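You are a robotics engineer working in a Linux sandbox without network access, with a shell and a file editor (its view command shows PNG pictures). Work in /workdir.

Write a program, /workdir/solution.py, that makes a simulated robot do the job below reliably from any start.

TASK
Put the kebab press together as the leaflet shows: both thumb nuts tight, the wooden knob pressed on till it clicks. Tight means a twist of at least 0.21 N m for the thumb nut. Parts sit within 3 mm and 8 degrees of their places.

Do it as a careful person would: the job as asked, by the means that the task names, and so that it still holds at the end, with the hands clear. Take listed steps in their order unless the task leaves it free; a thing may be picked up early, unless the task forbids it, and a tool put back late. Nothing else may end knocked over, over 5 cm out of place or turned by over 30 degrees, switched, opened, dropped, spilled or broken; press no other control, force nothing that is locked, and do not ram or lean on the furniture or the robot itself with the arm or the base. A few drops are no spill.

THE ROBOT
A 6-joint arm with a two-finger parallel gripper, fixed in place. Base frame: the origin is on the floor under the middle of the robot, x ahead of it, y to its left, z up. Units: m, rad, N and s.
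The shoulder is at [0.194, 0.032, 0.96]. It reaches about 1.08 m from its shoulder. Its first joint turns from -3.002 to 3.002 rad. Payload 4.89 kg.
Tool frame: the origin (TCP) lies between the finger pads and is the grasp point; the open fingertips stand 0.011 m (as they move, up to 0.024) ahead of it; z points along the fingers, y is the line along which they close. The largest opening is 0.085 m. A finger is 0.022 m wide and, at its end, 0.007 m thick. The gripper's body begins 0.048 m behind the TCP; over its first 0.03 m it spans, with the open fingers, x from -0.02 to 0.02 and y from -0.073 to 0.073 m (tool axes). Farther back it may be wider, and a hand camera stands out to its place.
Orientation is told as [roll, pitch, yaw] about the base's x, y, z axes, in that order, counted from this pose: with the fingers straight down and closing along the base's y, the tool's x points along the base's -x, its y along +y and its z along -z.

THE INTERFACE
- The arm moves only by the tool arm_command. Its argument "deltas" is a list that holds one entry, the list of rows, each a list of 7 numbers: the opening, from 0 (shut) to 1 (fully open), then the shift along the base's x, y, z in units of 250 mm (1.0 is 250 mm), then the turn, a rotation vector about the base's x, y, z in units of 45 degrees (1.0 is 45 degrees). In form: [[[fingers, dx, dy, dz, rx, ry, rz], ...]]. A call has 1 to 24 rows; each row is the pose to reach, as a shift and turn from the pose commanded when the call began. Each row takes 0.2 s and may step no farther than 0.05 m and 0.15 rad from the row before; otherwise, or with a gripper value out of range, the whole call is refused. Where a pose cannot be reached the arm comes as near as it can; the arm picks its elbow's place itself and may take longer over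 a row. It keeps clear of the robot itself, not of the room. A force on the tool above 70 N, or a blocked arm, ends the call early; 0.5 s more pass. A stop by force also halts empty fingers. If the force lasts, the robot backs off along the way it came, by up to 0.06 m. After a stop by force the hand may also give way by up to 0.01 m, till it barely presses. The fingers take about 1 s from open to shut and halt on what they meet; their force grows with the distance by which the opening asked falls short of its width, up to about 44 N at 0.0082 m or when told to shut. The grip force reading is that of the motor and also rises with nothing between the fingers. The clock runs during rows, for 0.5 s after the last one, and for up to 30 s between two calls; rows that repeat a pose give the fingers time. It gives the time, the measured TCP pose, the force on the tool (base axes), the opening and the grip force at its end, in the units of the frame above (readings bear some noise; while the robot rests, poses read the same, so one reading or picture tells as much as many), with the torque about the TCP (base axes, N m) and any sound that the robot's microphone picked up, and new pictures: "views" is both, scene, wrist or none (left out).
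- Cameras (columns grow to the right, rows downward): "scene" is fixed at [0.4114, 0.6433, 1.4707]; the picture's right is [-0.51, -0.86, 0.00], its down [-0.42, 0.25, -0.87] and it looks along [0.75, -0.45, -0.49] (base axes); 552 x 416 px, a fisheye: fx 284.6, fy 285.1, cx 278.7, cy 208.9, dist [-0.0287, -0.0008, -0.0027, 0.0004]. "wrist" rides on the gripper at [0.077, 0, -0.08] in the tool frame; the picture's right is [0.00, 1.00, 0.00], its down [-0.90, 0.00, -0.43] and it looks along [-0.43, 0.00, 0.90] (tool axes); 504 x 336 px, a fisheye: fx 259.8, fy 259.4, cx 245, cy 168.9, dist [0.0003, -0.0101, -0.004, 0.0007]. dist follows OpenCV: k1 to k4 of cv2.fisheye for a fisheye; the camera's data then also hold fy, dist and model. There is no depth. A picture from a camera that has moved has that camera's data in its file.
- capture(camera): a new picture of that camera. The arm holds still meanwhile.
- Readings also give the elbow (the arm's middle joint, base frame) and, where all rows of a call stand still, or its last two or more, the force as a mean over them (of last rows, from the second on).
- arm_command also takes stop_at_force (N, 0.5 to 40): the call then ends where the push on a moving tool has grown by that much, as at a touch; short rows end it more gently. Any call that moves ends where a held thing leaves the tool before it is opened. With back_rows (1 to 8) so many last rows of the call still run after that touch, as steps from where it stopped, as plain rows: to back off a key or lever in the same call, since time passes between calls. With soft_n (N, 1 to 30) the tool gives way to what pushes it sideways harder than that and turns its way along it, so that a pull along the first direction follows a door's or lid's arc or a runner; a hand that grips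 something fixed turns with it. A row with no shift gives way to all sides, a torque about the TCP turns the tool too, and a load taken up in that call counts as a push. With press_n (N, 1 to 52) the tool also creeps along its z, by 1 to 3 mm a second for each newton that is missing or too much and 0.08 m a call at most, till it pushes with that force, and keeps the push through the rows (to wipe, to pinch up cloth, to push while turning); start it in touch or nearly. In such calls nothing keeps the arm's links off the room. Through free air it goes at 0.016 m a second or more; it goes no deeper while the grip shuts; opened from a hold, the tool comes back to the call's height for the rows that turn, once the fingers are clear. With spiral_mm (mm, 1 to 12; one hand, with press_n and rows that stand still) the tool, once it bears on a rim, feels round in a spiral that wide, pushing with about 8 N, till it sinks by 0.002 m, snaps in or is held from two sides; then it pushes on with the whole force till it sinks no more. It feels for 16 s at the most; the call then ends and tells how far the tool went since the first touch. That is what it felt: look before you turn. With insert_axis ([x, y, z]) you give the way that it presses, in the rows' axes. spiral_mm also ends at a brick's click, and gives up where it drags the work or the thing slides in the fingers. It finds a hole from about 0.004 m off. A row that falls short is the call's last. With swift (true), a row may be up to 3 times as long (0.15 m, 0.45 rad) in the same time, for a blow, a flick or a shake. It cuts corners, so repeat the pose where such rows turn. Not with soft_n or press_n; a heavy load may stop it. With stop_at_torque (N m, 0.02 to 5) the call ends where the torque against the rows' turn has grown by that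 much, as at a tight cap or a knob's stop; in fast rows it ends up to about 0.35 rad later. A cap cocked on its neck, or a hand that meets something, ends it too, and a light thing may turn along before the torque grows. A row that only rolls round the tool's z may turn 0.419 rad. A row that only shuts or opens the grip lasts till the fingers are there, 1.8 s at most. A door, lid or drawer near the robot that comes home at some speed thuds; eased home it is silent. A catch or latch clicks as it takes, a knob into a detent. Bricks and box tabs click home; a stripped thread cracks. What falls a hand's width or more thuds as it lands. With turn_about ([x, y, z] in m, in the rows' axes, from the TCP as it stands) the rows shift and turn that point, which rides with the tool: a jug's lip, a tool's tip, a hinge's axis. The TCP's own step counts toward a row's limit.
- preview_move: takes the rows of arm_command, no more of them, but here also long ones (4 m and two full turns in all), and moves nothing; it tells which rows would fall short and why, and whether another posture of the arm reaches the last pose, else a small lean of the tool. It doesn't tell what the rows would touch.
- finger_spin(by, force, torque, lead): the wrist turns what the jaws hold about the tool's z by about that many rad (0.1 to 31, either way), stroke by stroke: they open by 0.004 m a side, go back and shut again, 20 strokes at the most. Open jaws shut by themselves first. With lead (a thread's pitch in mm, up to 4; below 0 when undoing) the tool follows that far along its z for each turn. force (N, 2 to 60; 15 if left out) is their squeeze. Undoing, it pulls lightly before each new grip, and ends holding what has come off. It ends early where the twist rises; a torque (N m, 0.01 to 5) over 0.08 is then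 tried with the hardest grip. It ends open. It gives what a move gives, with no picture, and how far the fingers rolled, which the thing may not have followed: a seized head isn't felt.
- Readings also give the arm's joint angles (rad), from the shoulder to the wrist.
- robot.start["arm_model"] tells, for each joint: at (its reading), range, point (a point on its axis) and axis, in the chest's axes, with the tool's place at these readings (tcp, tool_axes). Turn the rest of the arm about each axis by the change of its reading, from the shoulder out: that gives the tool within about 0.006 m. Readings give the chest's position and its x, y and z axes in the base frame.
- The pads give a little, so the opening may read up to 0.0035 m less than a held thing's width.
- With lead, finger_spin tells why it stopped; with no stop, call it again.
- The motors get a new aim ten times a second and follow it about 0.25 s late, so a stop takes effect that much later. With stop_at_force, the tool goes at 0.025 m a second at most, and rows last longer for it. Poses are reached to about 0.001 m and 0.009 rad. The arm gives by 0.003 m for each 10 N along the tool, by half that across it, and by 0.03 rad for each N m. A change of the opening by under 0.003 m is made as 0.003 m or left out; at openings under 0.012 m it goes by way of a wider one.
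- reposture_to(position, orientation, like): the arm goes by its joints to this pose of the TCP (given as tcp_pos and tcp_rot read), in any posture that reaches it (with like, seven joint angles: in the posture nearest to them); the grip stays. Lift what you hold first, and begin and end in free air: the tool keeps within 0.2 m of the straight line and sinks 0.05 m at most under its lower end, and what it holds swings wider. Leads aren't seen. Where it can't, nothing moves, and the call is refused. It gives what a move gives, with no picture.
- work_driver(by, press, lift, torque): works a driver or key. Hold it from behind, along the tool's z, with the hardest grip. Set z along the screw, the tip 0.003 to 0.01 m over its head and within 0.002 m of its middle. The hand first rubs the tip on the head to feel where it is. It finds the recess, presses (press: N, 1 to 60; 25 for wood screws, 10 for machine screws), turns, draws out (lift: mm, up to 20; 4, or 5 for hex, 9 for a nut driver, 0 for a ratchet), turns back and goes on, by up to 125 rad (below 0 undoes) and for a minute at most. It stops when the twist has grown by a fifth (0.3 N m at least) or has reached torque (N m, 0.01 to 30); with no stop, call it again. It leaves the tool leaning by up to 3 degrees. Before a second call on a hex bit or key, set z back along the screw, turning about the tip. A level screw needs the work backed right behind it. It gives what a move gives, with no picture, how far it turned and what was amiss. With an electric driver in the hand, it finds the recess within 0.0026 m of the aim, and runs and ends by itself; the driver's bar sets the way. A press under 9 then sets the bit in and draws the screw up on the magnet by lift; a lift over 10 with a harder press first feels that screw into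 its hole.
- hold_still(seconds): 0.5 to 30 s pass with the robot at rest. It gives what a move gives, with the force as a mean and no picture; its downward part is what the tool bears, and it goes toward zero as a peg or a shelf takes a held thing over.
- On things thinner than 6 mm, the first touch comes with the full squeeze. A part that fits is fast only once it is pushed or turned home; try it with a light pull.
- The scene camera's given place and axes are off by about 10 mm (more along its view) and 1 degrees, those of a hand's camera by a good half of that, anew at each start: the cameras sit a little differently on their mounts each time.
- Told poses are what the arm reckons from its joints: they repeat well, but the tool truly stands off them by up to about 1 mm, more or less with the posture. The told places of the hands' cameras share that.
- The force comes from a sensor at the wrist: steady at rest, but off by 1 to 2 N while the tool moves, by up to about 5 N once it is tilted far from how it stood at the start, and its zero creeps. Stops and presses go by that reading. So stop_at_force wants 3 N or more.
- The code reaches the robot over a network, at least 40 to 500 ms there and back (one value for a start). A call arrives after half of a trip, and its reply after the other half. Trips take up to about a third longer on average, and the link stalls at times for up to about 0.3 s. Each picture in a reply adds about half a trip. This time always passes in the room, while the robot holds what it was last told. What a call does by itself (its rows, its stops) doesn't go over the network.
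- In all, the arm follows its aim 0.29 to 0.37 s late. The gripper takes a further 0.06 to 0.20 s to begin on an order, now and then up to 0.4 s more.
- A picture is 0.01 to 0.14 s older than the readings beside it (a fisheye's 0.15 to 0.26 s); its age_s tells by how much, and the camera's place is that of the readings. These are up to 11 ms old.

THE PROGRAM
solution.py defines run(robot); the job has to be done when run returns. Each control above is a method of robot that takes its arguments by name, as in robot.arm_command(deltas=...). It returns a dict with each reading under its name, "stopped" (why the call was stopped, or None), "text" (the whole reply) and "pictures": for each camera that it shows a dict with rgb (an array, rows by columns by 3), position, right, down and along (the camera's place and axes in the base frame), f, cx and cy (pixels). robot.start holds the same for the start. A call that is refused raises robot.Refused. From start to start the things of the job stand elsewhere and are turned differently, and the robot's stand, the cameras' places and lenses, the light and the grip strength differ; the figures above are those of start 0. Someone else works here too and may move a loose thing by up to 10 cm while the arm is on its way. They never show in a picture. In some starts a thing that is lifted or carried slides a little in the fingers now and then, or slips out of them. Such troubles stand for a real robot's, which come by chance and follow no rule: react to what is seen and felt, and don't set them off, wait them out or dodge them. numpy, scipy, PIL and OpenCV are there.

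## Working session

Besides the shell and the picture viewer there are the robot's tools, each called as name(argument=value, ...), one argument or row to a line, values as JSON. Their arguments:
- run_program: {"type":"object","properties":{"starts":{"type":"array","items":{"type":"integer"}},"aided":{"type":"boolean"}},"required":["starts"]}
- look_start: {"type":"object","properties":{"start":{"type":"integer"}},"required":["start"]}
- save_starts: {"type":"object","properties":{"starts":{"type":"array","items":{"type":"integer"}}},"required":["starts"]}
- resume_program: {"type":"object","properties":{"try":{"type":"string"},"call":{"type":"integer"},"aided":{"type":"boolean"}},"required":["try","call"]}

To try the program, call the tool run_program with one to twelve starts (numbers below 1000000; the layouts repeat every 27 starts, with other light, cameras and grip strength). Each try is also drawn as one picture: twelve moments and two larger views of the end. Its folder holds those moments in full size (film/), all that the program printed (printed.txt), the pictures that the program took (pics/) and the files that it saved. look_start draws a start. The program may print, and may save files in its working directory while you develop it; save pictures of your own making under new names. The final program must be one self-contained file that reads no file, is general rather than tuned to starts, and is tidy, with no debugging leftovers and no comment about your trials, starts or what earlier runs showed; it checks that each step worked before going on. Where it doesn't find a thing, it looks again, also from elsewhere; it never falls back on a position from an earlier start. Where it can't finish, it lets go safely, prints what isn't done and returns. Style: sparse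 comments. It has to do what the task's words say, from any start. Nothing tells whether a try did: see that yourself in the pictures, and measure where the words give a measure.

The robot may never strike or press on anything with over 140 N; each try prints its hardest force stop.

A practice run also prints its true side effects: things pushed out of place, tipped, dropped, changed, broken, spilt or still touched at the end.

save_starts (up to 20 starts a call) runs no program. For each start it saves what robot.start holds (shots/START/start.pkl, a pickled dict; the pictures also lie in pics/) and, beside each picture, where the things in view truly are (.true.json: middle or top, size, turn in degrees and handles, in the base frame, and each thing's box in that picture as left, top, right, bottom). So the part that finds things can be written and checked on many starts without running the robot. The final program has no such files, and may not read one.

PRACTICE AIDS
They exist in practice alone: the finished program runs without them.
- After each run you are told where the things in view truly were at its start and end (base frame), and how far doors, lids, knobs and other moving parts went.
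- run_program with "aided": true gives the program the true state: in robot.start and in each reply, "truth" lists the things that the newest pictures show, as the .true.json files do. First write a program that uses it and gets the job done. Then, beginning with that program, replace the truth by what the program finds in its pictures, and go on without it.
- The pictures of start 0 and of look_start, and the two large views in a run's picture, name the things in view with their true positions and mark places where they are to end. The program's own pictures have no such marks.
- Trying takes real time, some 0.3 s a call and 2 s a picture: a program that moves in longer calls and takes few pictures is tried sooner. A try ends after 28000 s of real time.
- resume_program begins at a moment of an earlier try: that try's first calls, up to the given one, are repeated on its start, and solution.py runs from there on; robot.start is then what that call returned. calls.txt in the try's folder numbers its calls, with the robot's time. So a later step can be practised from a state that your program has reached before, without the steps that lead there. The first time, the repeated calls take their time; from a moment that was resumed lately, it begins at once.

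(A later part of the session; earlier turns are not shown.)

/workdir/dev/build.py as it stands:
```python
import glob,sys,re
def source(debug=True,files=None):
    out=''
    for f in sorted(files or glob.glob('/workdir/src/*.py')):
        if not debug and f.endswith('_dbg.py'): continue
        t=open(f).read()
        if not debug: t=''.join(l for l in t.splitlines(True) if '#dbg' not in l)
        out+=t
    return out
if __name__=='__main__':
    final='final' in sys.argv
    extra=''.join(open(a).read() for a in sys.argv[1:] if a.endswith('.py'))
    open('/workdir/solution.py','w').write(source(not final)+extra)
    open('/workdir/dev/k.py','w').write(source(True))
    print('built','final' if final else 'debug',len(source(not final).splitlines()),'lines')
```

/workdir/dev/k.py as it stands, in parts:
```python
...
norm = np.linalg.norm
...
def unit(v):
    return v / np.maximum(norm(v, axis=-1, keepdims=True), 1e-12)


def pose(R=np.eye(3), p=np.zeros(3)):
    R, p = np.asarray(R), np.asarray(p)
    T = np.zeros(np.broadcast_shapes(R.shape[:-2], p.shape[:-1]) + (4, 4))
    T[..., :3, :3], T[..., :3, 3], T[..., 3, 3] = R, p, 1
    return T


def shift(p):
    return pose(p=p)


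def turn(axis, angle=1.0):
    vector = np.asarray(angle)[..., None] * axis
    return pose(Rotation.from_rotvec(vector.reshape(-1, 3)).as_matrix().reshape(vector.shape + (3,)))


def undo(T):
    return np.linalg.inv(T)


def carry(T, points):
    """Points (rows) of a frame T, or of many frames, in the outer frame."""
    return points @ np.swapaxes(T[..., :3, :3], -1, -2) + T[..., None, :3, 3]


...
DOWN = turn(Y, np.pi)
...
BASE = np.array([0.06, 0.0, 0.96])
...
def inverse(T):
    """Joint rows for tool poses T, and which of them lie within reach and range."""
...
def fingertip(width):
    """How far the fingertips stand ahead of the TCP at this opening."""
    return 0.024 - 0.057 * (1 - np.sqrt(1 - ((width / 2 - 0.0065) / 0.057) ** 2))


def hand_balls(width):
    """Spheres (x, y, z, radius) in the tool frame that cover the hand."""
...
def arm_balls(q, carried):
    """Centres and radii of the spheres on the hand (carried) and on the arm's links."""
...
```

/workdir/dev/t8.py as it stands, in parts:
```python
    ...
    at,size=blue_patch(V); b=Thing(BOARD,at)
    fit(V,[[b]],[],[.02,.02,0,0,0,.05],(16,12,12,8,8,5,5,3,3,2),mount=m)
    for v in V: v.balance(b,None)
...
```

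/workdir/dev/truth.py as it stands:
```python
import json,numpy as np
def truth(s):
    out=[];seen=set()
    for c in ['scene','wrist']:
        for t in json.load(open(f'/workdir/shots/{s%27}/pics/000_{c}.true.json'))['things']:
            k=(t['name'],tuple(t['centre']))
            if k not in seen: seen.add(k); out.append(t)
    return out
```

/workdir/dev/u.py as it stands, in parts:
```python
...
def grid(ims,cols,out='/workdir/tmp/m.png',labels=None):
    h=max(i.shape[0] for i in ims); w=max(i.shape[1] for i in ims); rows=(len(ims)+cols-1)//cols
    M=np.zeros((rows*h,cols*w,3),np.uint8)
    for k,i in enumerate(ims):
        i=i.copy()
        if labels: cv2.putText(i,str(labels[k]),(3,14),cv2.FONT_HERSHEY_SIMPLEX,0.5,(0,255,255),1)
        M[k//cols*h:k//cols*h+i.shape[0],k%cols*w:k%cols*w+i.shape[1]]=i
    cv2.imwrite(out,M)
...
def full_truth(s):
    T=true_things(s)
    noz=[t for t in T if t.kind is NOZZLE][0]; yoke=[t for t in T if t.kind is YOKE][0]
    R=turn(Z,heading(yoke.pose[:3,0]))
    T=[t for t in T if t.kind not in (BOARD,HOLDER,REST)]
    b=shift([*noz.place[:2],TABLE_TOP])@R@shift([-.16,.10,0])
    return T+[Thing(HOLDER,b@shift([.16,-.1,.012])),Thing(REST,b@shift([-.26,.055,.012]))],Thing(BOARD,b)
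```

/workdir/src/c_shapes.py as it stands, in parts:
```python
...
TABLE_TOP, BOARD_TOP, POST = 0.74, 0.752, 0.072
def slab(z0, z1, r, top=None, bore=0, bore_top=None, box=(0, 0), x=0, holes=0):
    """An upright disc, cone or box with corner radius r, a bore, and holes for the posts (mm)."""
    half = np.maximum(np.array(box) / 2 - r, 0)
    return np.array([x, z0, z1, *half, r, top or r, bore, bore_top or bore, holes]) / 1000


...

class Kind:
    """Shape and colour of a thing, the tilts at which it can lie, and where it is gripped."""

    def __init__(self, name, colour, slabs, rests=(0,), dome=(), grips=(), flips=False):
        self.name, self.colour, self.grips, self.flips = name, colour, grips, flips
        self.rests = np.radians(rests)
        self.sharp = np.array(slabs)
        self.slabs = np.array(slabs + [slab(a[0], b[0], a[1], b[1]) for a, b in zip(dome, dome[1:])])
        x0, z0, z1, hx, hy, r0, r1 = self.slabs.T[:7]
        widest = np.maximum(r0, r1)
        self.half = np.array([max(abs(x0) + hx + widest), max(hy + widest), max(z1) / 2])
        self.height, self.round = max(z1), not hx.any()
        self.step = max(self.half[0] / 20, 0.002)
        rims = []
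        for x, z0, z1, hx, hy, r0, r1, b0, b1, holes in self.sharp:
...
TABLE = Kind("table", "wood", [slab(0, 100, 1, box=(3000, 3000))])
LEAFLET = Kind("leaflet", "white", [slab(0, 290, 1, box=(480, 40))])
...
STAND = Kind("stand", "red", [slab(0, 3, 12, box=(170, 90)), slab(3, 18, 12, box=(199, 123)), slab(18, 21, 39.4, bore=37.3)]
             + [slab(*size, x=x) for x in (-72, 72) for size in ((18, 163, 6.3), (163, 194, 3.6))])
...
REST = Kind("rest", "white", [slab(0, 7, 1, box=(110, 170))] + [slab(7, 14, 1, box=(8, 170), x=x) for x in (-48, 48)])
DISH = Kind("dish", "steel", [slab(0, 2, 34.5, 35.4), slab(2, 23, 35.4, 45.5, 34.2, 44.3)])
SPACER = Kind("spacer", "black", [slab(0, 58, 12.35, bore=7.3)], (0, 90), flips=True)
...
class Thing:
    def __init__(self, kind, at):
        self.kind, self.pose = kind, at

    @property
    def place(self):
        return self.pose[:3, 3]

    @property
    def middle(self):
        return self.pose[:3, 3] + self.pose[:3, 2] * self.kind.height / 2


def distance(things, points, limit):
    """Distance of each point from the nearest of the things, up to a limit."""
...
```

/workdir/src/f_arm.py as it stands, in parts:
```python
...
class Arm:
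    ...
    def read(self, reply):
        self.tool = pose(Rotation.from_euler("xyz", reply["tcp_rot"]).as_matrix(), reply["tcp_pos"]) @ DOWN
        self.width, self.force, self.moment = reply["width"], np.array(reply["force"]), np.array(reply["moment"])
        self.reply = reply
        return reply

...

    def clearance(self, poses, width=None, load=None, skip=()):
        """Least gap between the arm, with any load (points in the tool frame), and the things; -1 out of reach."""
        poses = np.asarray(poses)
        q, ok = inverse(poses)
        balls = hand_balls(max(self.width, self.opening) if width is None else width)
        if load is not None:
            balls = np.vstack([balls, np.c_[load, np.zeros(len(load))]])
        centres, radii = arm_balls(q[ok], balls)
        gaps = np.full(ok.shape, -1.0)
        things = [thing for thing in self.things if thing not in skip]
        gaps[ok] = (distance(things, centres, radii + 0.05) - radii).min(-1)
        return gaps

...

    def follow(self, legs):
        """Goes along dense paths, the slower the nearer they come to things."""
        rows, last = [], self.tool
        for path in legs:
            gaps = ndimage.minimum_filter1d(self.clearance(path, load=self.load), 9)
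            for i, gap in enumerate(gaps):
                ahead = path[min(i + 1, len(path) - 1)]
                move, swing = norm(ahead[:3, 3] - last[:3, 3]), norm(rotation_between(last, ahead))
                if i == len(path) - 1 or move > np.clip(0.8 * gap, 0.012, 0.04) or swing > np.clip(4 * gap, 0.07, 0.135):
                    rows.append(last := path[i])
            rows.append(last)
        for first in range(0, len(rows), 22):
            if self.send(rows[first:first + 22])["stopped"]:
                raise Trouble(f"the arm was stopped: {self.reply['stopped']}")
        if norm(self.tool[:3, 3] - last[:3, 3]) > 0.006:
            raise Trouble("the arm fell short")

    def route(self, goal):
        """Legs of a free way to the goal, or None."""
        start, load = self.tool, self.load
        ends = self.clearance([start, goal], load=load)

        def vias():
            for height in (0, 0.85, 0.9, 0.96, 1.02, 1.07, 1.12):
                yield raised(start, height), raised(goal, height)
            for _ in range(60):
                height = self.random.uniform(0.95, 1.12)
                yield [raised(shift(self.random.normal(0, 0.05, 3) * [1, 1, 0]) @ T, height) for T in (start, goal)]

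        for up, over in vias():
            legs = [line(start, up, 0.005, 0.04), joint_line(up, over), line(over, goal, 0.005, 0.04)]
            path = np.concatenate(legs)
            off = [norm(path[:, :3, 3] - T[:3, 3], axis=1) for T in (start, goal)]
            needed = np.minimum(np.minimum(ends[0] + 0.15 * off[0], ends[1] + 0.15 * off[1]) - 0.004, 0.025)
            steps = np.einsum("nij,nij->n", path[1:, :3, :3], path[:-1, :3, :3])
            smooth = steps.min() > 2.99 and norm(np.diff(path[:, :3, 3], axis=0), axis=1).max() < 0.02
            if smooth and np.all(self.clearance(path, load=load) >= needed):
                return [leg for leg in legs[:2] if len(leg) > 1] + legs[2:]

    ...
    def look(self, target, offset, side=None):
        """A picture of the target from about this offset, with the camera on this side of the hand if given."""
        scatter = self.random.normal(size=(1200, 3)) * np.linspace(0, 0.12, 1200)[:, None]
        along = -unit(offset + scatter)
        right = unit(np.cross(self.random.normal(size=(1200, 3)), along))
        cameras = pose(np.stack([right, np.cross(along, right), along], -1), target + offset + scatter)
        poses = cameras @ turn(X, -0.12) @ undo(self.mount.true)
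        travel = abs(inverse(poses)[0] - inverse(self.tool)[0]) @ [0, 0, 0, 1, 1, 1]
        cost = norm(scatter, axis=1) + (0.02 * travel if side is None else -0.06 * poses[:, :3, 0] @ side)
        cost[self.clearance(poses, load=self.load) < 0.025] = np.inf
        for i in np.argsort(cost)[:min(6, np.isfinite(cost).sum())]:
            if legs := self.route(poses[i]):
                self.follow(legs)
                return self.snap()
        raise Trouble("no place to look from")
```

```bash
cd /workdir && cut -c1-560 runs/010_start0/printed.txt | sed -n '14,24p' ; grep -n "^PR" runs/010_start0/printed.txt | cut -c1-220; grep -h -i "rolled" runs/009_start0/printed.txt | cut -c1-600; tail -5 runs/010_start0/calls.txt | cut -c1-200; grep -h "PUT" runs/00[89]_start0/printed.txt runs/010_start0/printed.txt| cut -c1-330
```

```text
clock: 575.4 | tcp_pos: [0.7382, -0.5304, 0.8277] | tcp_rot: [-0.001, -0.002, 0.002] | force: [-1.0, 0.2, -0.2] | mean force: [-0.75, 0.55, 0.2] | moment: [-0.05, -0.15, 0.0] | width: 0.0 | grasp_force: 33.8 | hardest press of base, trunk or arm so far: 81 N | stops so far: 1
SNAP lift [0.7382, -0.5304, 0.8276] [-0.001, -0.002, 0.002] 0.0 [-0.8, 0.6, 0.0]
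  fine [-0.4  0.6  0.1] [0.002 0.    0.   ]
SNAP hover [0.7544, -0.3737, 0.9776] [0.002, 0.0, 0.0] 0.0 [-0.5, 0.1, 0.5]
PUT [ 0.  -1.1  5.3] clock: 584.2 | tcp_pos: [0.7547, -0.3754, 0.9707] | tcp_rot: [0.002, 0.0, 0.0] | force: [0.3, 0.2, 1.0] | moment: [-0.06, -0.03, 0.02] | width: 0.0 | grasp_force: 34.4 | hardest press of base, trunk or arm so far: 81 N | stops so far: 1 | stopped in row 5: the force on the tool changed by as much as was asked; the commanded pose now lies on the row's line, as far along as the tool got
SNAP in [0.7547, -0.3753, 0.9707] [0.002, 0.0, 0.0] 0.0 [-0.1, 0.0, 0.4]
clock: 587.3 | tcp_pos: [0.7547, -0.3753, 0.9707] | tcp_rot: [0.002, 0.0, 0.0] | force: [-0.4, 0.2, 0.6] | mean force: [-0.32, 0.28, 0.41] | moment: [-0.05, -0.06, 0.01] | width: 0.0 | grasp_force: 34.0 | hardest press of base, trunk or arm so far: 81 N | stops so far: 1 | fingers rolled: 0.0 | strokes: 0 | stopped: the jaws are shut, and hold nothing
SNAP spin [0.7547, -0.3753, 0.9707] [0.002, 0.0, 0.0] 0.0 [-0.2, 0.4, 0.5]
  fine [-0.7 -1.1 14.7] [-0.008 -0.007  0.003]
TW0 clock: 591.7 | tcp_pos: [0.7541, -0.3754, 0.9707] | tcp_rot: [-0.005, -0.009, -0.337] | force: [-4.5, 1.1, 26.8] | mean force: [-4.49, 1.3, 26.77] | moment: [-0.03, 0.07, 0.12] | width: 0.0 | grasp_force: 34.0 | hardest press of base, trunk or arm so far: 81 N | stops so far: 1
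TW [-0.005, -0.007, -0.354] [-0.04, 0.03, 0.14] [-4.4, 1.2, 27.1] None []
59:PR clock: 659.3 | tcp_pos: [0.755, -0.303, 1.0032] | tcp_rot: [-0.005, -0.002, -0.002] | force: [-0.9, 0.8, 4.1] | mean force: [-0.78, 0.87, 4.0] | moment: [-0.11, -0.12, 0.01] | width: 0.0475 | grasp_force: 40.5 | ha
60:PR clock: 660.5 | tcp_pos: [0.755, -0.303, 1.0032] | tcp_rot: [-0.005, -0.002, -0.002] | force: [-0.7, 0.9, 6.2] | mean force: [-0.87, 0.92, 6.05] | moment: [-0.12, -0.08, 0.02] | width: 0.0475 | grasp_force: 40.7 | h
61:PR clock: 661.8 | tcp_pos: [0.7549, -0.303, 1.0031] | tcp_rot: [-0.005, -0.004, -0.002] | force: [-0.7, 0.9, 9.6] | mean force: [-0.55, 0.85, 8.97] | moment: [-0.08, -0.08, 0.02] | width: 0.0475 | grasp_force: 41.1 | 
62:PR clock: 663.0 | tcp_pos: [0.7551, -0.3031, 1.0031] | tcp_rot: [-0.007, -0.003, -0.002] | force: [-1.1, 1.1, 12.0] | mean force: [-1.0, 1.18, 11.3] | moment: [-0.1, -0.08, 0.02] | width: 0.0475 | grasp_force: 40.8 | 
63:PR clock: 664.3 | tcp_pos: [0.7547, -0.3031, 1.003] | tcp_rot: [-0.005, -0.003, -0.002] | force: [-0.5, 0.6, 14.7] | mean force: [-0.24, 0.6, 14.51] | moment: [-0.12, -0.14, 0.02] | width: 0.0475 | grasp_force: 40.9 |
64:PR clock: 665.5 | tcp_pos: [0.7549, -0.3029, 1.003] | tcp_rot: [-0.007, -0.004, -0.002] | force: [-0.3, 0.6, 16.7] | mean force: [-1.08, 0.37, 16.82] | moment: [-0.1, -0.08, 0.01] | width: 0.0475 | grasp_force: 41.5 |
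65:PR clock: 666.8 | tcp_pos: [0.7553, -0.3032, 1.0029] | tcp_rot: [-0.005, -0.004, -0.002] | force: [-1.1, 1.3, 18.7] | mean force: [-1.1, 1.27, 18.81] | moment: [-0.1, -0.06, 0.01] | width: 0.0475 | grasp_force: 41.0 |
66:PR clock: 668.1 | tcp_pos: [0.7551, -0.303, 1.0023] | tcp_rot: [-0.005, -0.005, -0.002] | force: [-0.5, 0.9, 20.7] | mean force: [-0.44, 0.83, 20.85] | moment: [-0.08, -0.11, 0.01] | width: 0.0475 | grasp_force: 41.6 
67:PR clock: 669.3 | tcp_pos: [0.755, -0.303, 1.0023] | tcp_rot: [-0.005, -0.005, -0.002] | force: [-0.2, 0.9, 22.3] | mean force: [-0.24, 0.78, 22.45] | moment: [-0.08, -0.08, 0.01] | width: 0.0475 | grasp_force: 41.4 |
68:PR clock: 670.6 | tcp_pos: [0.7549, -0.303, 1.0023] | tcp_rot: [-0.005, -0.007, -0.002] | force: [-0.3, 0.8, 25.9] | mean force: [-0.27, 0.92, 26.05] | moment: [-0.02, -0.08, 0.01] | width: 0.0475 | grasp_force: 41.3 
69:PR clock: 671.9 | tcp_pos: [0.755, -0.303, 1.0022] | tcp_rot: [-0.007, -0.007, -0.002] | force: [-0.2, 0.8, 27.8] | mean force: [-0.28, 0.99, 27.88] | moment: [-0.02, -0.05, 0.01] | width: 0.0475 | grasp_force: 41.0 |
70:PR clock: 673.1 | tcp_pos: [0.755, -0.303, 1.0022] | tcp_rot: [-0.009, -0.009, -0.002] | force: [-0.3, 1.1, 31.1] | mean force: [-0.43, 1.34, 31.19] | moment: [-0.05, -0.04, 0.02] | width: 0.0475 | grasp_force: 42.1 |
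71:PR clock: 674.4 | tcp_pos: [0.7551, -0.303, 1.0021] | tcp_rot: [-0.01, -0.009, -0.002] | force: [-0.5, 1.5, 32.9] | mean force: [-0.56, 1.61, 32.96] | moment: [-0.1, -0.05, 0.02] | width: 0.0475 | grasp_force: 41.2 | 
72:PR clock: 675.6 | tcp_pos: [0.7554, -0.303, 1.0008] | tcp_rot: [-0.01, -0.01, 0.0] | force: [-0.6, 2.0, 34.3] | mean force: [-0.65, 2.13, 34.56] | moment: [-0.16, -0.03, 0.07] | width: 0.0475 | grasp_force: 41.4 | har
clock: 384.0 | tcp_pos: [0.7534, -0.2296, 0.9678] | tcp_rot: [-0.002, 0.002, -2.576] | force: [-0.9, 0.4, 0.4] | mean force: [-0.76, 0.12, 0.27] | moment: [-0.07, -0.13, 0.0] | width: 0.0432 | grasp_force: 0.1 | fingers rolled: 12.008 | strokes: 5
{'stopped': None, 'clock': 384.0, 'tcp_pos': [0.7534, -0.2296, 0.9678], 'tcp_rot': [-0.002, 0.002, -2.576], 'force': [-0.9, 0.4, 0.4], 'mean force': [-0.76, 0.12, 0.27], 'moment': [-0.07, -0.13, 0.0], 'width': 0.0432, 'grasp_force': 0.1, 'joint angles': [-0.504, 0.599, 0.0, 1.234, 1.831, 1.569, 2.072], 'elbow': [0.273, -0.1101, 1.3109], 'chest position': [0.0001, -0.0, 0.96], 'chest axes': [[1.0, 0.0, 0.0], [0.0, 1.0, 0.0], [0.0, 0.0, 1.0]], 'fingers rolled': 12.008, 'strokes': 5}
clock: 435.8 | tcp_pos: [0.7528, -0.2297, 0.9671] | tcp_rot: [0.007, 0.009, -2.004] | force: [-0.7, 0.7, 0.6] | mean force: [-0.55, 0.59, 0.57] | moment: [-0.13, -0.1, 0.01] | width: 0.0439 | grasp_force: 0.0 | fingers rolled: 12.008 | strokes: 5
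{'stopped': None, 'clock': 435.8, 'tcp_pos': [0.7528, -0.2297, 0.9671], 'tcp_rot': [0.007, 0.009, -2.004], 'force': [-0.7, 0.7, 0.6], 'mean force': [-0.55, 0.59, 0.57], 'moment': [-0.13, -0.1, 0.01], 'width': 0.0439, 'grasp_force': 0.0, 'joint angles': [-0.508, 0.593, 0.0, 1.246, 1.847, 1.562, 1.496], 'elbow': [0.271, -0.109, 1.312], 'chest position': [0.0001, -0.0, 0.96], 'chest axes': [[1.0, 0.0, 0.0], [0.0, 1.0, 0.0], [0.0, 0.0, 1.0]], 'fingers rolled': 12.008, 'strokes': 5}
clock: 489.4 | tcp_pos: [0.7534, -0.231, 0.9639] | tcp_rot: [0.021, 0.0, -1.429] | force: [-0.6, 0.3, 0.2] | mean force: [-0.98, 0.45, -0.06] | moment: [-0.04, -0.09, 0.02] | width: 0.0444 | grasp_force: 0.1 | fingers rolled: 12.008 | strokes: 5
{'stopped': None, 'clock': 489.4, 'tcp_pos': [0.7534, -0.231, 0.9639], 'tcp_rot': [0.021, 0.0, -1.429], 'force': [-0.6, 0.3, 0.2], 'mean force': [-0.98, 0.45, -0.06], 'moment': [-0.04, -0.09, 0.02], 'width': 0.0444, 'grasp_force': 0.1, 'joint angles': [-0.51, 0.592, 0.0, 1.258, 1.868, 1.559, 0.92], 'elbow': [0.2699, -0.11, 1.3132], 'chest position': [0.0001, -0.0, 0.96], 'chest axes': [[1.0, 0.0, 0.0], [0.0, 1.0, 0.0], [0.0, 0.0, 1.0]], 'fingers rolled': 12.008, 'strokes': 5}
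clock: 528.0 | tcp_pos: [0.7519, -0.2302, 0.9637] | tcp_rot: [0.009, -0.019, -0.342] | force: [-0.4, 0.5, -0.2] | mean force: [-0.45, 0.45, -0.21] | moment: [-0.07, -0.06, 0.02] | width: 0.0444 | grasp_force: 0.0 | fingers rolled: 4.904 | strokes: 5 | stopped: the twist at the wrist rose to the torque asked for
{'stopped': 'the twist at the wrist rose to the torque asked for', 'clock': 528.0, 'tcp_pos': [0.7519, -0.2302, 0.9637], 'tcp_rot': [0.009, -0.019, -0.342], 'force': [-0.4, 0.5, -0.2], 'mean force': [-0.45, 0.45, -0.21], 'moment': [-0.07, -0.06, 0.02], 'width': 0.0444, 'grasp_force': 0.0, 'joint angles': [-0.51, 0.588, 0.0, 1.267, 1.873, 1.559, -0.168], 'elbow': [0.269, -0.1089, 1.314], 'chest position': [0.0001, -0.0, 0.96], 'chest axes': [[1.0, 0.0, 0.0], [0.0, 1.0, 0.0], [0.0, 0.0, 1.0]], 'fingers rolled': 4.904, 'strokes': 5}
353 726.8 s arm_command
354 729.0 s arm_command
355 731.3 s arm_command
356 733.6 s arm_command
357 735.8 s arm_command
PUT [ 0.  -0.4  2.8] clock: 45.4 | tcp_pos: [0.7056, -0.3027, 0.8025] | tcp_rot: [0.457, -0.002, -1.569] | force: [-0.7, 1.2, 5.0] | mean force: [-0.68, 1.02, 5.15] | moment: [-0.01, -0.3, 0.04] | width: 0.0043 | grasp_force: 40.0
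PUT [-0.3 -0.2  0.1] clock: 88.9 | tcp_pos: [0.7538, -0.2305, 0.9021] | tcp_rot: [0.003, 0.005, -0.602] | force: [-0.1, 0.4, 0.2] | mean force: [-0.29, 0.57, 0.32] | moment: [-0.07, 0.0, 0.01] | width: 0.0245 | grasp_force: 43.7
PUT [ 0.  -0.   0.5] clock: 130.5 | tcp_pos: [0.7547, -0.3743, 0.9025] | tcp_rot: [0.004, 0.005, 0.005] | force: [0.0, 0.1, 0.2] | mean force: [0.08, 0.22, 0.26] | moment: [0.0, 0.01, 0.02] | width: 0.0245 | grasp_force: 43.9
PUT [-0.4  0.2 46.9] clock: 169.4 | tcp_pos: [0.754, -0.3021, 0.9323] | tcp_rot: [-0.002, 0.005, -1.564] | force: [-0.5, 0.3, -2.5] | moment: [-0.03, -0.01, 0.04] | width: 0.0581 | grasp_force: 43.5 | stopped in row 12: the force on the tool changed by as much as was asked; the commanded pose now lies on the row's line, as far a
PUT [ 0.1 -0.1  1.3] clock: 207.2 | tcp_pos: [0.7545, -0.3024, 0.8622] | tcp_rot: [0.002, -0.002, -0.702] | force: [0.0, 0.3, 0.7] | mean force: [-0.13, 0.37, 0.38] | moment: [-0.01, -0.07, 0.03] | width: 0.0497 | grasp_force: 43.2
PUT [0.3 0.5 1.1] clock: 243.5 | tcp_pos: [0.7547, -0.3018, 0.9065] | tcp_rot: [-0.007, 0.0, -0.702] | force: [-1.3, 0.5, 0.1] | mean force: [-1.09, 0.35, -0.16] | moment: [-0.05, -0.13, 0.03] | width: 0.0581 | grasp_force: 42.8
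PUT [ 0.2 -0.7  0.9] clock: 277.1 | tcp_pos: [0.7546, -0.303, 0.9649] | tcp_rot: [0.007, -0.452, -0.009] | force: [0.1, 0.1, 0.1] | mean force: [0.18, 0.25, 0.01] | moment: [0.01, 0.07, 0.01] | width: 0.0139 | grasp_force: 43.8
PUT [ 0.1 -0.4 33.4] clock: 309.4 | tcp_pos: [0.7545, -0.3027, 0.9704] | tcp_rot: [-0.003, -0.004, -1.562] | force: [-0.8, 0.1, -1.5] | moment: [-0.03, -0.03, 0.05] | width: 0.0341 | grasp_force: 43.8 | stopped in row 12: the force on the tool changed by as much as was asked; the commanded pose now lies on the row's line, as far
PUT [0.1 0.1 3.6] clock: 340.6 | tcp_pos: [0.7542, -0.2302, 0.969] | tcp_rot: [-0.002, 0.007, 0.0] | force: [-0.8, 0.9, -0.2] | moment: [-0.11, -0.07, 0.02] | width: 0.0293 | grasp_force: 43.7 | stopped in row 5: the force on the tool changed by as much as was asked; the commanded pose now lies on the row's line, as far along as
PUT [ 0.  -1.1  5.3] clock: 584.2 | tcp_pos: [0.7547, -0.3754, 0.9707] | tcp_rot: [0.002, 0.0, 0.0] | force: [0.3, 0.2, 1.0] | moment: [-0.06, -0.03, 0.02] | width: 0.0 | grasp_force: 34.4 | hardest press of base, trunk or arm so far: 81 N | stops so far: 1 | stopped in row 5: the force on the tool changed by as much as was aske
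PUT [ 0.1 -0.1 48. ] clock: 625.4 | tcp_pos: [0.7545, -0.3024, 1.0012] | tcp_rot: [0.0, 0.002, 0.003] | force: [-0.6, 1.2, 0.5] | moment: [-0.18, -0.08, 0.02] | width: 0.0 | grasp_force: 0.0 | hardest press of base, trunk or arm so far: 81 N | stops so far: 3, the hardest at 246 N | stopped in row 5: the force on the tool change
PUT [ 0.6 -0.6 26.1] clock: 657.1 | tcp_pos: [0.755, -0.3029, 1.0033] | tcp_rot: [-0.005, -0.002, -0.002] | force: [-0.5, 0.9, 1.1] | moment: [-0.15, -0.13, 0.02] | width: 0.0475 | grasp_force: 40.4 | hardest press of base, trunk or arm so far: 81 N | stops so far: 3, the hardest at 246 N | stopped in row 7: the force on the too
```

```bash
cd /workdir/dev && export OMP_NUM_THREADS=1 && python3 - <<'E'
from u import *
from truth import truth
import collections
c=collections.Counter(t['name'] for s in range(27) for t in truth(s)); print(c)
print(truth(0)[0])
ims=[]
for s in range(27):
    im=cv2.imread(f'/workdir/shots/{s}/pics/000_scene.png'); ims.append(cv2.resize(im[130:],None,fx=.62,fy=.62,interpolation=cv2.INTER_AREA))
grid(ims,5,labels=list(range(27)))
E
```

```text
Counter({'black spacer': 54, 'thumb nut': 52, 'press stand': 27, 'steel dish': 27, 'wide yoke': 27, 'brass nozzle': 27, 'steel barrel': 27, 'white piston': 27, 'red crossbar': 27, 'wooden knob': 27, 'green collar': 26, 'white nozzle holder': 15, 'white plate rest': 10, 'blue prep board': 10})
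{'name': 'press stand', 'centre': [0.753, -0.302, 0.849], 'size': [0.2, 0.124, 0.194], 'yaw': -90.0, 'tilt': 0, 'foot_top_z': [0.752, 0.946], 'box': [414, 225, 461, 290]}
```

View /workdir/tmp/m.png

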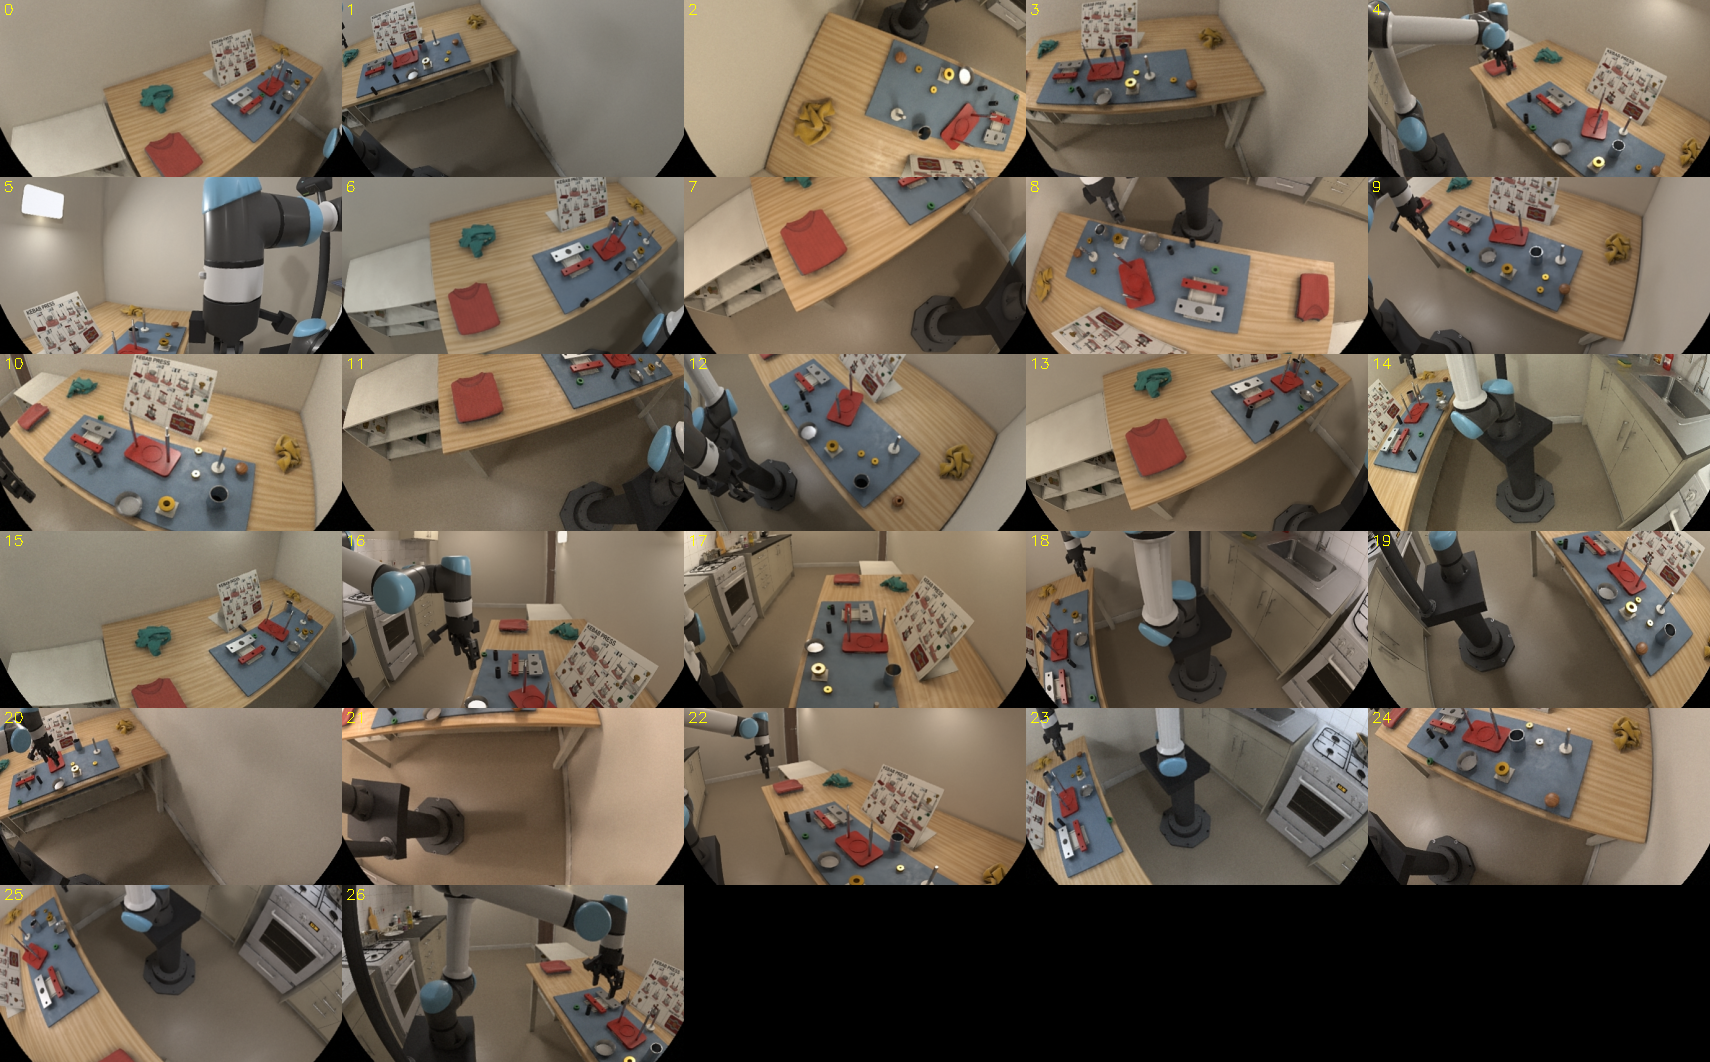

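```bash
cd /workdir/dev && export OMP_NUM_THREADS=1 OPENBLAS_NUM_THREADS=1 && sed -i 's/^    fit(V,\[\[b\]\],\[\],\[.02,.02,0,0,0,.05\],(16,12,12,8,8,5,5,3,3,2),mount=m)/    for v in V: v.balance(b,None)\n    fit(V,[[b]],[],[.02,.02,0,0,0,.05],(20,14,10,7,6,3,3,2,2),mount=m)/' t8.py && (python3 t8.py 17 26 9 47 13 28 > ../tmp/a.txt & sleep 2; python3 t8.py 30 35 37 39 41 43 > ../tmp/b.txt; wait; cat ../tmp/a.txt ../tmp/b.txt)
```

```text
17 34s stand 0.43 5s; ossbar 0.50; nozzle 0.47 4s; collar 0.45/f0.45; mb nut 0.55/o0.37 3s; mb nut 0.46/o0.32; knob 0.52/o0.44; yoke 0.49/f0.15 3s; spacer 0.57; spacer 0.52; piston 0.45; dish 0.38; barrel 0.44 6s
26 34s stand 0.42 4s; ossbar 0.51 t1(0); nozzle 0.45; collar 0.48; mb nut 0.51/o0.26; mb nut 0.48/o0.30 3s; knob 0.38/f0.26/o0.36 t180(180) 4s; yoke 0.47; spacer 0.56; spacer 0.56/f0.12; piston 0.44 3s; dish 0.38; barrel 0.45/f0.08 7s
9 33s stand 0.44 5s; ossbar 0.51; nozzle 0.48; collar 0.40/f0.23 t30(31) 3s; mb nut 0.56/o0.38 3s; mb nut 0.53/o0.36; knob 0.47/o0.38; yoke 0.49; spacer 0.59; spacer 0.57; piston 0.41 3s; dish 0.41; barrel 0.39/f0.00 7s
47 42s stand 0.44 8s; ossbar 0.54; nozzle 0.47 3s; collar 0.53; mb nut 0.57/o0.39 4s; mb nut 0.54/o0.38; knob 0.33/f0.33/o0.28 t64(64) 3s; yoke 0.51/f0.18 3s; spacer 0.59; spacer 0.59; piston 0.47; dish 0.36/f0.25 6s; barrel 0.42/f0.26 8s
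13 33s stand 0.44 5s; ossbar 0.52; nozzle 0.48 3s; collar 0.48; mb nut 0.53/o0.36 3s; mb nut 0.52/o0.37; knob 0.53/o0.43; yoke 0.50/f0.13 3s; spacer 0.56; spacer 0.50; piston 0.42 3s; dish 0.38; barrel 0.42 6s
28 32s stand 0.43 5s; ossbar 0.53; nozzle 0.46; collar 0.49; mb nut 0.53/f0.50/o0.29 3s; mb nut 0.50/f0.50/o0.27 ERR69; knob 0.51/o0.39; yoke 0.49 3s; spacer 0.52; spacer 0.46; piston 0.42 3s; dish 0.35; barrel 0.42/f0.00 7s
30 31s stand 0.44 5s; ossbar 0.53; nozzle 0.48; collar 0.53; mb nut 0.51/o0.34 3s; mb nut 0.50/o0.26; knob 0.48/o0.44; yoke 0.52; spacer 0.58; spacer 0.58/f0.15; piston 0.46; dish 0.39; barrel 0.41 7s
35 35s stand 0.44 5s; ossbar 0.54; nozzle 0.49; collar 0.53; mb nut 0.49/o0.25 3s; mb nut 0.48/f0.23/o0.33 4s; knob 0.50/o0.41; yoke 0.50 3s; spacer 0.57; spacer 0.57; piston 0.46; dish 0.39; barrel 0.40/f0.20 7s
37 34s stand 0.44 4s; ossbar 0.51; nozzle 0.49; collar 0.46/o0.32 t30(26); mb nut 0.54/o0.37 3s; mb nut 0.46/f0.26/o0.31 3s; knob 0.41/o0.34; yoke 0.50/f0.21; spacer 0.62; spacer 0.60; piston 0.43 3s; dish 0.39/f0.25 3s; barrel 0.40 7s
39 34s stand 0.42 5s; ossbar 0.51; nozzle 0.49; collar 0.50; mb nut 0.54/o0.37 3s; mb nut 0.52/o0.37; knob 0.43/f0.27/o0.39 ERR8 t64(180) 4s; yoke 0.50; spacer 0.57; spacer 0.57; piston 0.44 3s; dish 0.38; barrel 0.41/f0.24 7s
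41 38s stand 0.44 6s; ossbar 0.52; nozzle 0.47 3s; collar 0.53; mb nut 0.53/o0.27; mb nut 0.45/f0.26/o0.31 4s; knob 0.47/o0.41; yoke 0.51; spacer 0.57; spacer 0.54; piston 0.44 3s; dish 0.37/f0.08 3s; barrel 0.41/f0.24 8s
43 39s stand 0.41 6s; ossbar 0.47; nozzle 0.45 3s; collar 0.49; mb nut 0.47/o0.33 3s; mb nut 0.44/o0.32 4s; knob 0.53/o0.40; yoke 0.47 3s; spacer 0.55; spacer 0.55; piston 0.41 3s; dish 0.38; barrel 0.40/f0.30 7s
```

```bash
cd /workdir && python3 - <<'E'
p='src/c_shapes.py'; s=open(p).read()
s=s.replace('''class Kind:
    """Shape and colour of a thing, the tilts at which it can lie, and where it is gripped."""

    def __init__(self, name, colour, slabs, rests=(0,), dome=(), grips=(), flips=False):
        self.name, self.colour, self.grips, self.flips = name, colour, grips, flips
        self.rests = np.radians(rests)
''','''def spot(z, bite, x=0, y=0, lean=0):
    """A point to grip, and how far the fingertips reach past it (mm)."""
    return shift(np.array([x, y, z]) / 1000) @ turn(X, lean) @ DOWN, bite / 1000


class Kind:
    """Shape and colour of a thing, the tilts at which it can lie, and where and how wide it is gripped."""

    def __init__(self, name, colour, slabs, rests=(0,), dome=(), flips=False, size=0, spots=()):
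        self.name, self.colour, self.flips, self.spots = name, colour, flips, spots
        self.rests, self.size = np.radians(rests), size / 1000
''')
a=s.index('DISH = Kind('); b=s.index('RISES =')
s=s[:a]+'''POLE = Kind("post", "steel", [slab(18, 163, 6.3)], size=12.6, spots=[spot(z, 8) for z in (50, 75, 100)])
DISH = Kind("dish", "steel", [slab(0, 2, 34.5, 35.4), slab(2, 23, 35.4, 45.5, 34.2, 44.3)],
            size=4.3, spots=[spot(16, 8, y=41.5 * side, lean=-0.445 * side) for side in (-1, 1)])
SPACER = Kind("spacer", "black", [slab(0, 58, 12.35, bore=7.3)], (0, 90), flips=True,
              size=24.5, spots=[spot(48, 8), spot(46, 3)])
YOKE = Kind("yoke", "white", [slab(0, 12, 1, bore=16.4, box=(179.5, 57.7), holes=7.1)], flips=True,
            size=58, spots=[spot(6, 6), spot(6, 3), spot(6, 6, x=26)])
NOZZLE = Kind("nozzle", "brass", [slab(0, 10, 11, 15.5), slab(10, 28, 15.5), slab(28, 40, 24.8, bore=10.5)], (0, 65, 180),
              size=49.6, spots=[spot(36, 5), spot(36, 2)])
BARREL = Kind("barrel", "steel", [slab(0, 75, 29, bore=25.5)], (0, 90), flips=True, size=58, spots=[spot(63, 10)])
PISTON = Kind("piston", "white", [slab(0, 13.5, 25), slab(13.5, 125, 7)], (0, 99),
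              size=14, spots=[spot(113, 9), spot(100, 3)])
BAR = Kind("crossbar", "red", [slab(0, 14, 1, bore=7.7, box=(179.6, 33.8), holes=4.7)], flips=True,
           size=34, spots=[spot(7, 6), spot(7, 3), spot(7, 6, x=26)])
NUT = Kind("thumb nut", "brass", [slab(0, 4.5, 8.5, bore=3.8), slab(4.5, 16, 14.5, bore=3.8)], (0, 90, 180),
           size=29.2, spots=[spot(10, 6), spot(10.5, 2)])
COLLAR = Kind("collar", "green", [slab(0, 16, 15.8, bore=7.8)], (0, 90, 30), flips=True,
              size=31.6, spots=[spot(9, 6), spot(11, 3)])
KNOB = Kind("knob", "brown", [slab(0, 14, 13.3, bore=7)], (0, 64, 180),
            dome=[(14, 13.3), (17, 18.5), (20, 23.5), (24, 23.8), (28, 23.8), (31, 23.5), (33.4, 21), (35, 14), (36, 5)],
            size=47.5, spots=[spot(26, 9), spot(22, 3)])
'''+s[b:]
s=s.replace('''        self.kind, self.pose = kind, at
''','''        self.kind, self.pose, self.sure = kind, at, True
''')
open(p,'w').write(s)

p='src/f_arm.py'; s=open(p).read()
a=s.index('    def clearance('); b=s.index('    @property\n    def load')
s=s[:a]+'''    def gaps(self, poses, width=None, load=None, skip=()):
        """Gaps between the things and each bit of the arm and its load (points in the tool frame); -1 out of reach."""
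        q, ok = inverse(np.asarray(poses))
        balls = hand_balls(max(self.width, self.opening) if width is None else width)
        if load is not None:
            balls = np.vstack([balls, np.c_[load, np.zeros(len(load))]])
        centres, radii = arm_balls(q[ok], balls)
        gaps = np.full((*ok.shape, len(radii)), -1.0)
        gaps[ok] = distance([thing for thing in self.things if thing not in skip], centres, radii + 0.05) - radii
        return gaps

    def clearance(self, poses):
        return self.gaps(poses, load=carry(self.grip, self.held.kind.body) if self.held else None).min(-1)

'''+s[s.index('    def follow('):]
s=s.replace("self.clearance(path, load=self.load)","self.clearance(path)").replace("self.clearance(poses, load=self.load)","self.clearance(poses)")
s=s.replace("start, load = self.tool, self.load","start = self.tool").replace("self.clearance([start, goal], load=load)","self.clearance([start, goal])").replace("self.clearance(path, load=load)","self.clearance(path)")
open(p,'w').write(s)
E
cat > src/g_grip.py <<'E'


# ---------------------------------------------------------------- choosing grips

PLAY, BACK = 0.014, 0.05


def holds(kind):
    """Tool poses in the kind's frame at which it can be gripped, and a cost for each."""
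    pitches = np.radians(np.arange(-165, 181, 15))
    poses = np.concatenate([at @ turn(Y, pitches) @ shift((bite - fingertip(kind.size)) * Z) for at, bite in kind.spots])
    costs = np.repeat(0.15 * np.arange(len(kind.spots)), len(pitches))
    balls = hand_balls(kind.size + PLAY)
    gaps = distance([Thing(kind, np.eye(4))], carry(poses, balls[:, :3]), 0.06) - balls[:, 3]
    return poses[gaps.min(1) > 0.002], costs[gaps.min(1) > 0.002]


def alike(kind, cants=(0,)):
    """Motions after which the kind looks the same; canted ones are made good as the jaws shut."""
    middle = shift(kind.height / 2 * Z)
    spins = np.linspace(0, 2 * np.pi, 24 if kind.round else 2, endpoint=False)
    flips = (0, np.pi) if kind.flips else (0,)
    return np.array([middle @ turn(Z, spin) @ turn(X, flip + cant) @ undo(middle)
                     for spin, flip, cant in product(spins, flips, cants)])


class Hand(Arm):
    """Chooses how to hold things."""

    def rate(self, poses, size, rises, skip=()):
        """Cost of shutting or opening the jaws at each pose, given that the shut hand also goes this much higher."""
        costs = np.full(poses.shape[:-2], np.inf)
        q, ok = inverse(poses)
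        ok &= poses[..., 2, 2] < -0.4
        costs[ok] = np.arccos(np.minimum(-poses[ok][:, 2, 2], 1)) ** 2 + 2 * np.maximum(0.5 - q[ok][:, 2], 0) ** 2
        costs[ok] += 0.1 * np.maximum(abs(q[ok][:, 5]) - 2, 0) + 0.01 * abs(q[ok][:, 5] - inverse(self.tool)[0][5])
        checks = [(0, back, size + PLAY) for back in (0, BACK / 3, BACK / 1.5, BACK)] + [(rise, 0, size) for rise in rises]
        for rise, back, width in checks:
            ok = np.isfinite(costs)
            gaps = self.gaps(shift(rise * Z) @ poses[ok] @ shift(-back * Z), width, skip=skip)
            crowding = 0.03 * np.sum(np.maximum(1 - gaps / 0.012, 0) ** 2, -1)
            costs[ok] += np.where(gaps.min(-1) > 0.001, crowding, np.inf)
        return costs

    def best(self, kind, poses, grips, rises, skip=()):
        """For each grip, the cost of the best of the thing's poses, and that pose."""
        costs = self.rate(poses @ grips[:, None], kind.size, rises, skip)
        return costs.min(1), poses[costs.argmin(1)]

    def plan(self, part, goal, rises, upright=False):
        """The grip, and the tool's pose, with which to take the part for this goal; None if there is none."""
        kind = part.kind
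        grips, costs = holds(kind)
        if upright:
            costs = np.where(grips[:, 2, 2] < -0.999, costs, np.inf)
        costs = costs + self.best(kind, goal @ alike(kind), grips, rises, [part])[0]
        grips, costs = grips[np.isfinite(costs)], costs[np.isfinite(costs)]
        for cants in [(0,)] + [(-cant, cant) for cant in (0.06, 0.12, 0.18) if not kind.round]:
            more, poses = self.best(kind, part.pose @ alike(kind, cants), grips, (0, 0.01), [part])
            if np.isfinite(more).any():
                i = np.argmin(costs + more)
                self.cost = costs[i], more[i], cants  #dbg
                return grips[i], poses[i] @ grips[i]
E
cat > dev/t9.py <<'E'
from u import *
class Fake(Hand):
    def __init__(s): s.tool=shift([.5,0,1.05])@DOWN; s.width=s.opening=.085; s.held=None
STEPS=[(DISH,0,18,18,21),(SPACER,-1,18,83,194),(SPACER,1,18,83,194),(YOKE,0,76,121,194),(NOZZLE,0,60,60,88),(BARREL,0,88,88,100),(PISTON,0,100,100,163),(BAR,0,163,163,225),(NUT,-1,177,190,194),(NUT,1,177,190,194),(COLLAR,0,177,177,225),(KNOB,0,213,213,225)]
for s in [int(a) for a in sys.argv[1:]] or range(27):
    T,B=full_truth(s); h=Fake(); t0=time.time()
    h.things=[Thing(TABLE,shift((TABLE_TOP-.1)*Z)),B,Thing(LEAFLET,B.pose@shift([-0.075,0.275,0])@turn(X,-0.4))]+T
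    st=[t for t in T if t.kind is STAND][0]; loose=list(T); out=[]
    r=max(norm((p-BASE)[:2]) for p in carry(st.pose,np.array([[-.072,0,0],[.072,0,0]])))
    if r>.862: st.pose=shift(unit((BASE-st.place)*[1,1,0])*min(r-.85,.045))@st.pose
    for k,side,seat,rel,top in STEPS:
        c=[t for t in loose if t.kind is k]
        if not c: continue
        p=c[0]; loose.remove(p)
        pl=h.plan(p,st.pose@shift([side*POST,0,rel/1000]),np.linspace(0,(top-rel)/1000+.012,4),k is NUT)
        if pl is None: out.append(k.name[-6:]+' NONE(r%.2f t%.0f)'%(norm((p.place-BASE)[:2]),np.degrees(np.arccos(p.pose[2,2]))))
        elif sum(h.cost[:2])>.6 or h.cost[2][0]: out.append('%s %.1f+%.1f p%.0f%s'%(k.name[-6:],*h.cost[:2],np.degrees(np.arccos(min(1,abs(pl[0][2,2])))),' cant%.2f'%h.cost[2][1] if h.cost[2][0] else ''))
        p.pose=st.pose@shift([side*POST,0,seat/1000])
    print(s,'%.0fs'%(time.time()-t0),'; '.join(out),flush=True)
E
cd dev; export OMP_NUM_THREADS=1 OPENBLAS_NUM_THREADS=1; python3 t9.py
```

```text
0 2s mb nut NONE(r0.95 t0)
1 2s 
2 2s 
3 2s spacer NONE(r0.80 t90)
4 1s 
5 2s 
6 2s 
7 2s mb nut NONE(r0.96 t0)
8 2s 
9 1s 
10 1s 
11 1s mb nut NONE(r0.95 tnan)
12 2s knob NONE(r0.87 t180)
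13 1s mb nut NONE(r0.97 t0)
14 2s 
15 1s spacer 1.4+0.4 p60
16 1s 
17 1s yoke 0.5+0.4 p30 cant0.06; mb nut NONE(r0.63 t0)
18 2s mb nut NONE(r0.92 t0)
19 1s 
20 1s knob NONE(r0.92 t64)
21 2s 
22 1s 
23 2s collar 0.9+0.1 p45
24 1s 
25 1s 
26 1s spacer NONE(r0.90 t90); knob NONE(r1.04 t180)/workdir/dev/t9.py:16: RuntimeWarning: invalid value encountered in arccos
  if pl is None: out.append(k.name[-6:]+' NONE(r%.2f t%.0f)'%(norm((p.place-BASE)[:2]),np.degrees(np.arccos(p.pose[2,2]))))
```

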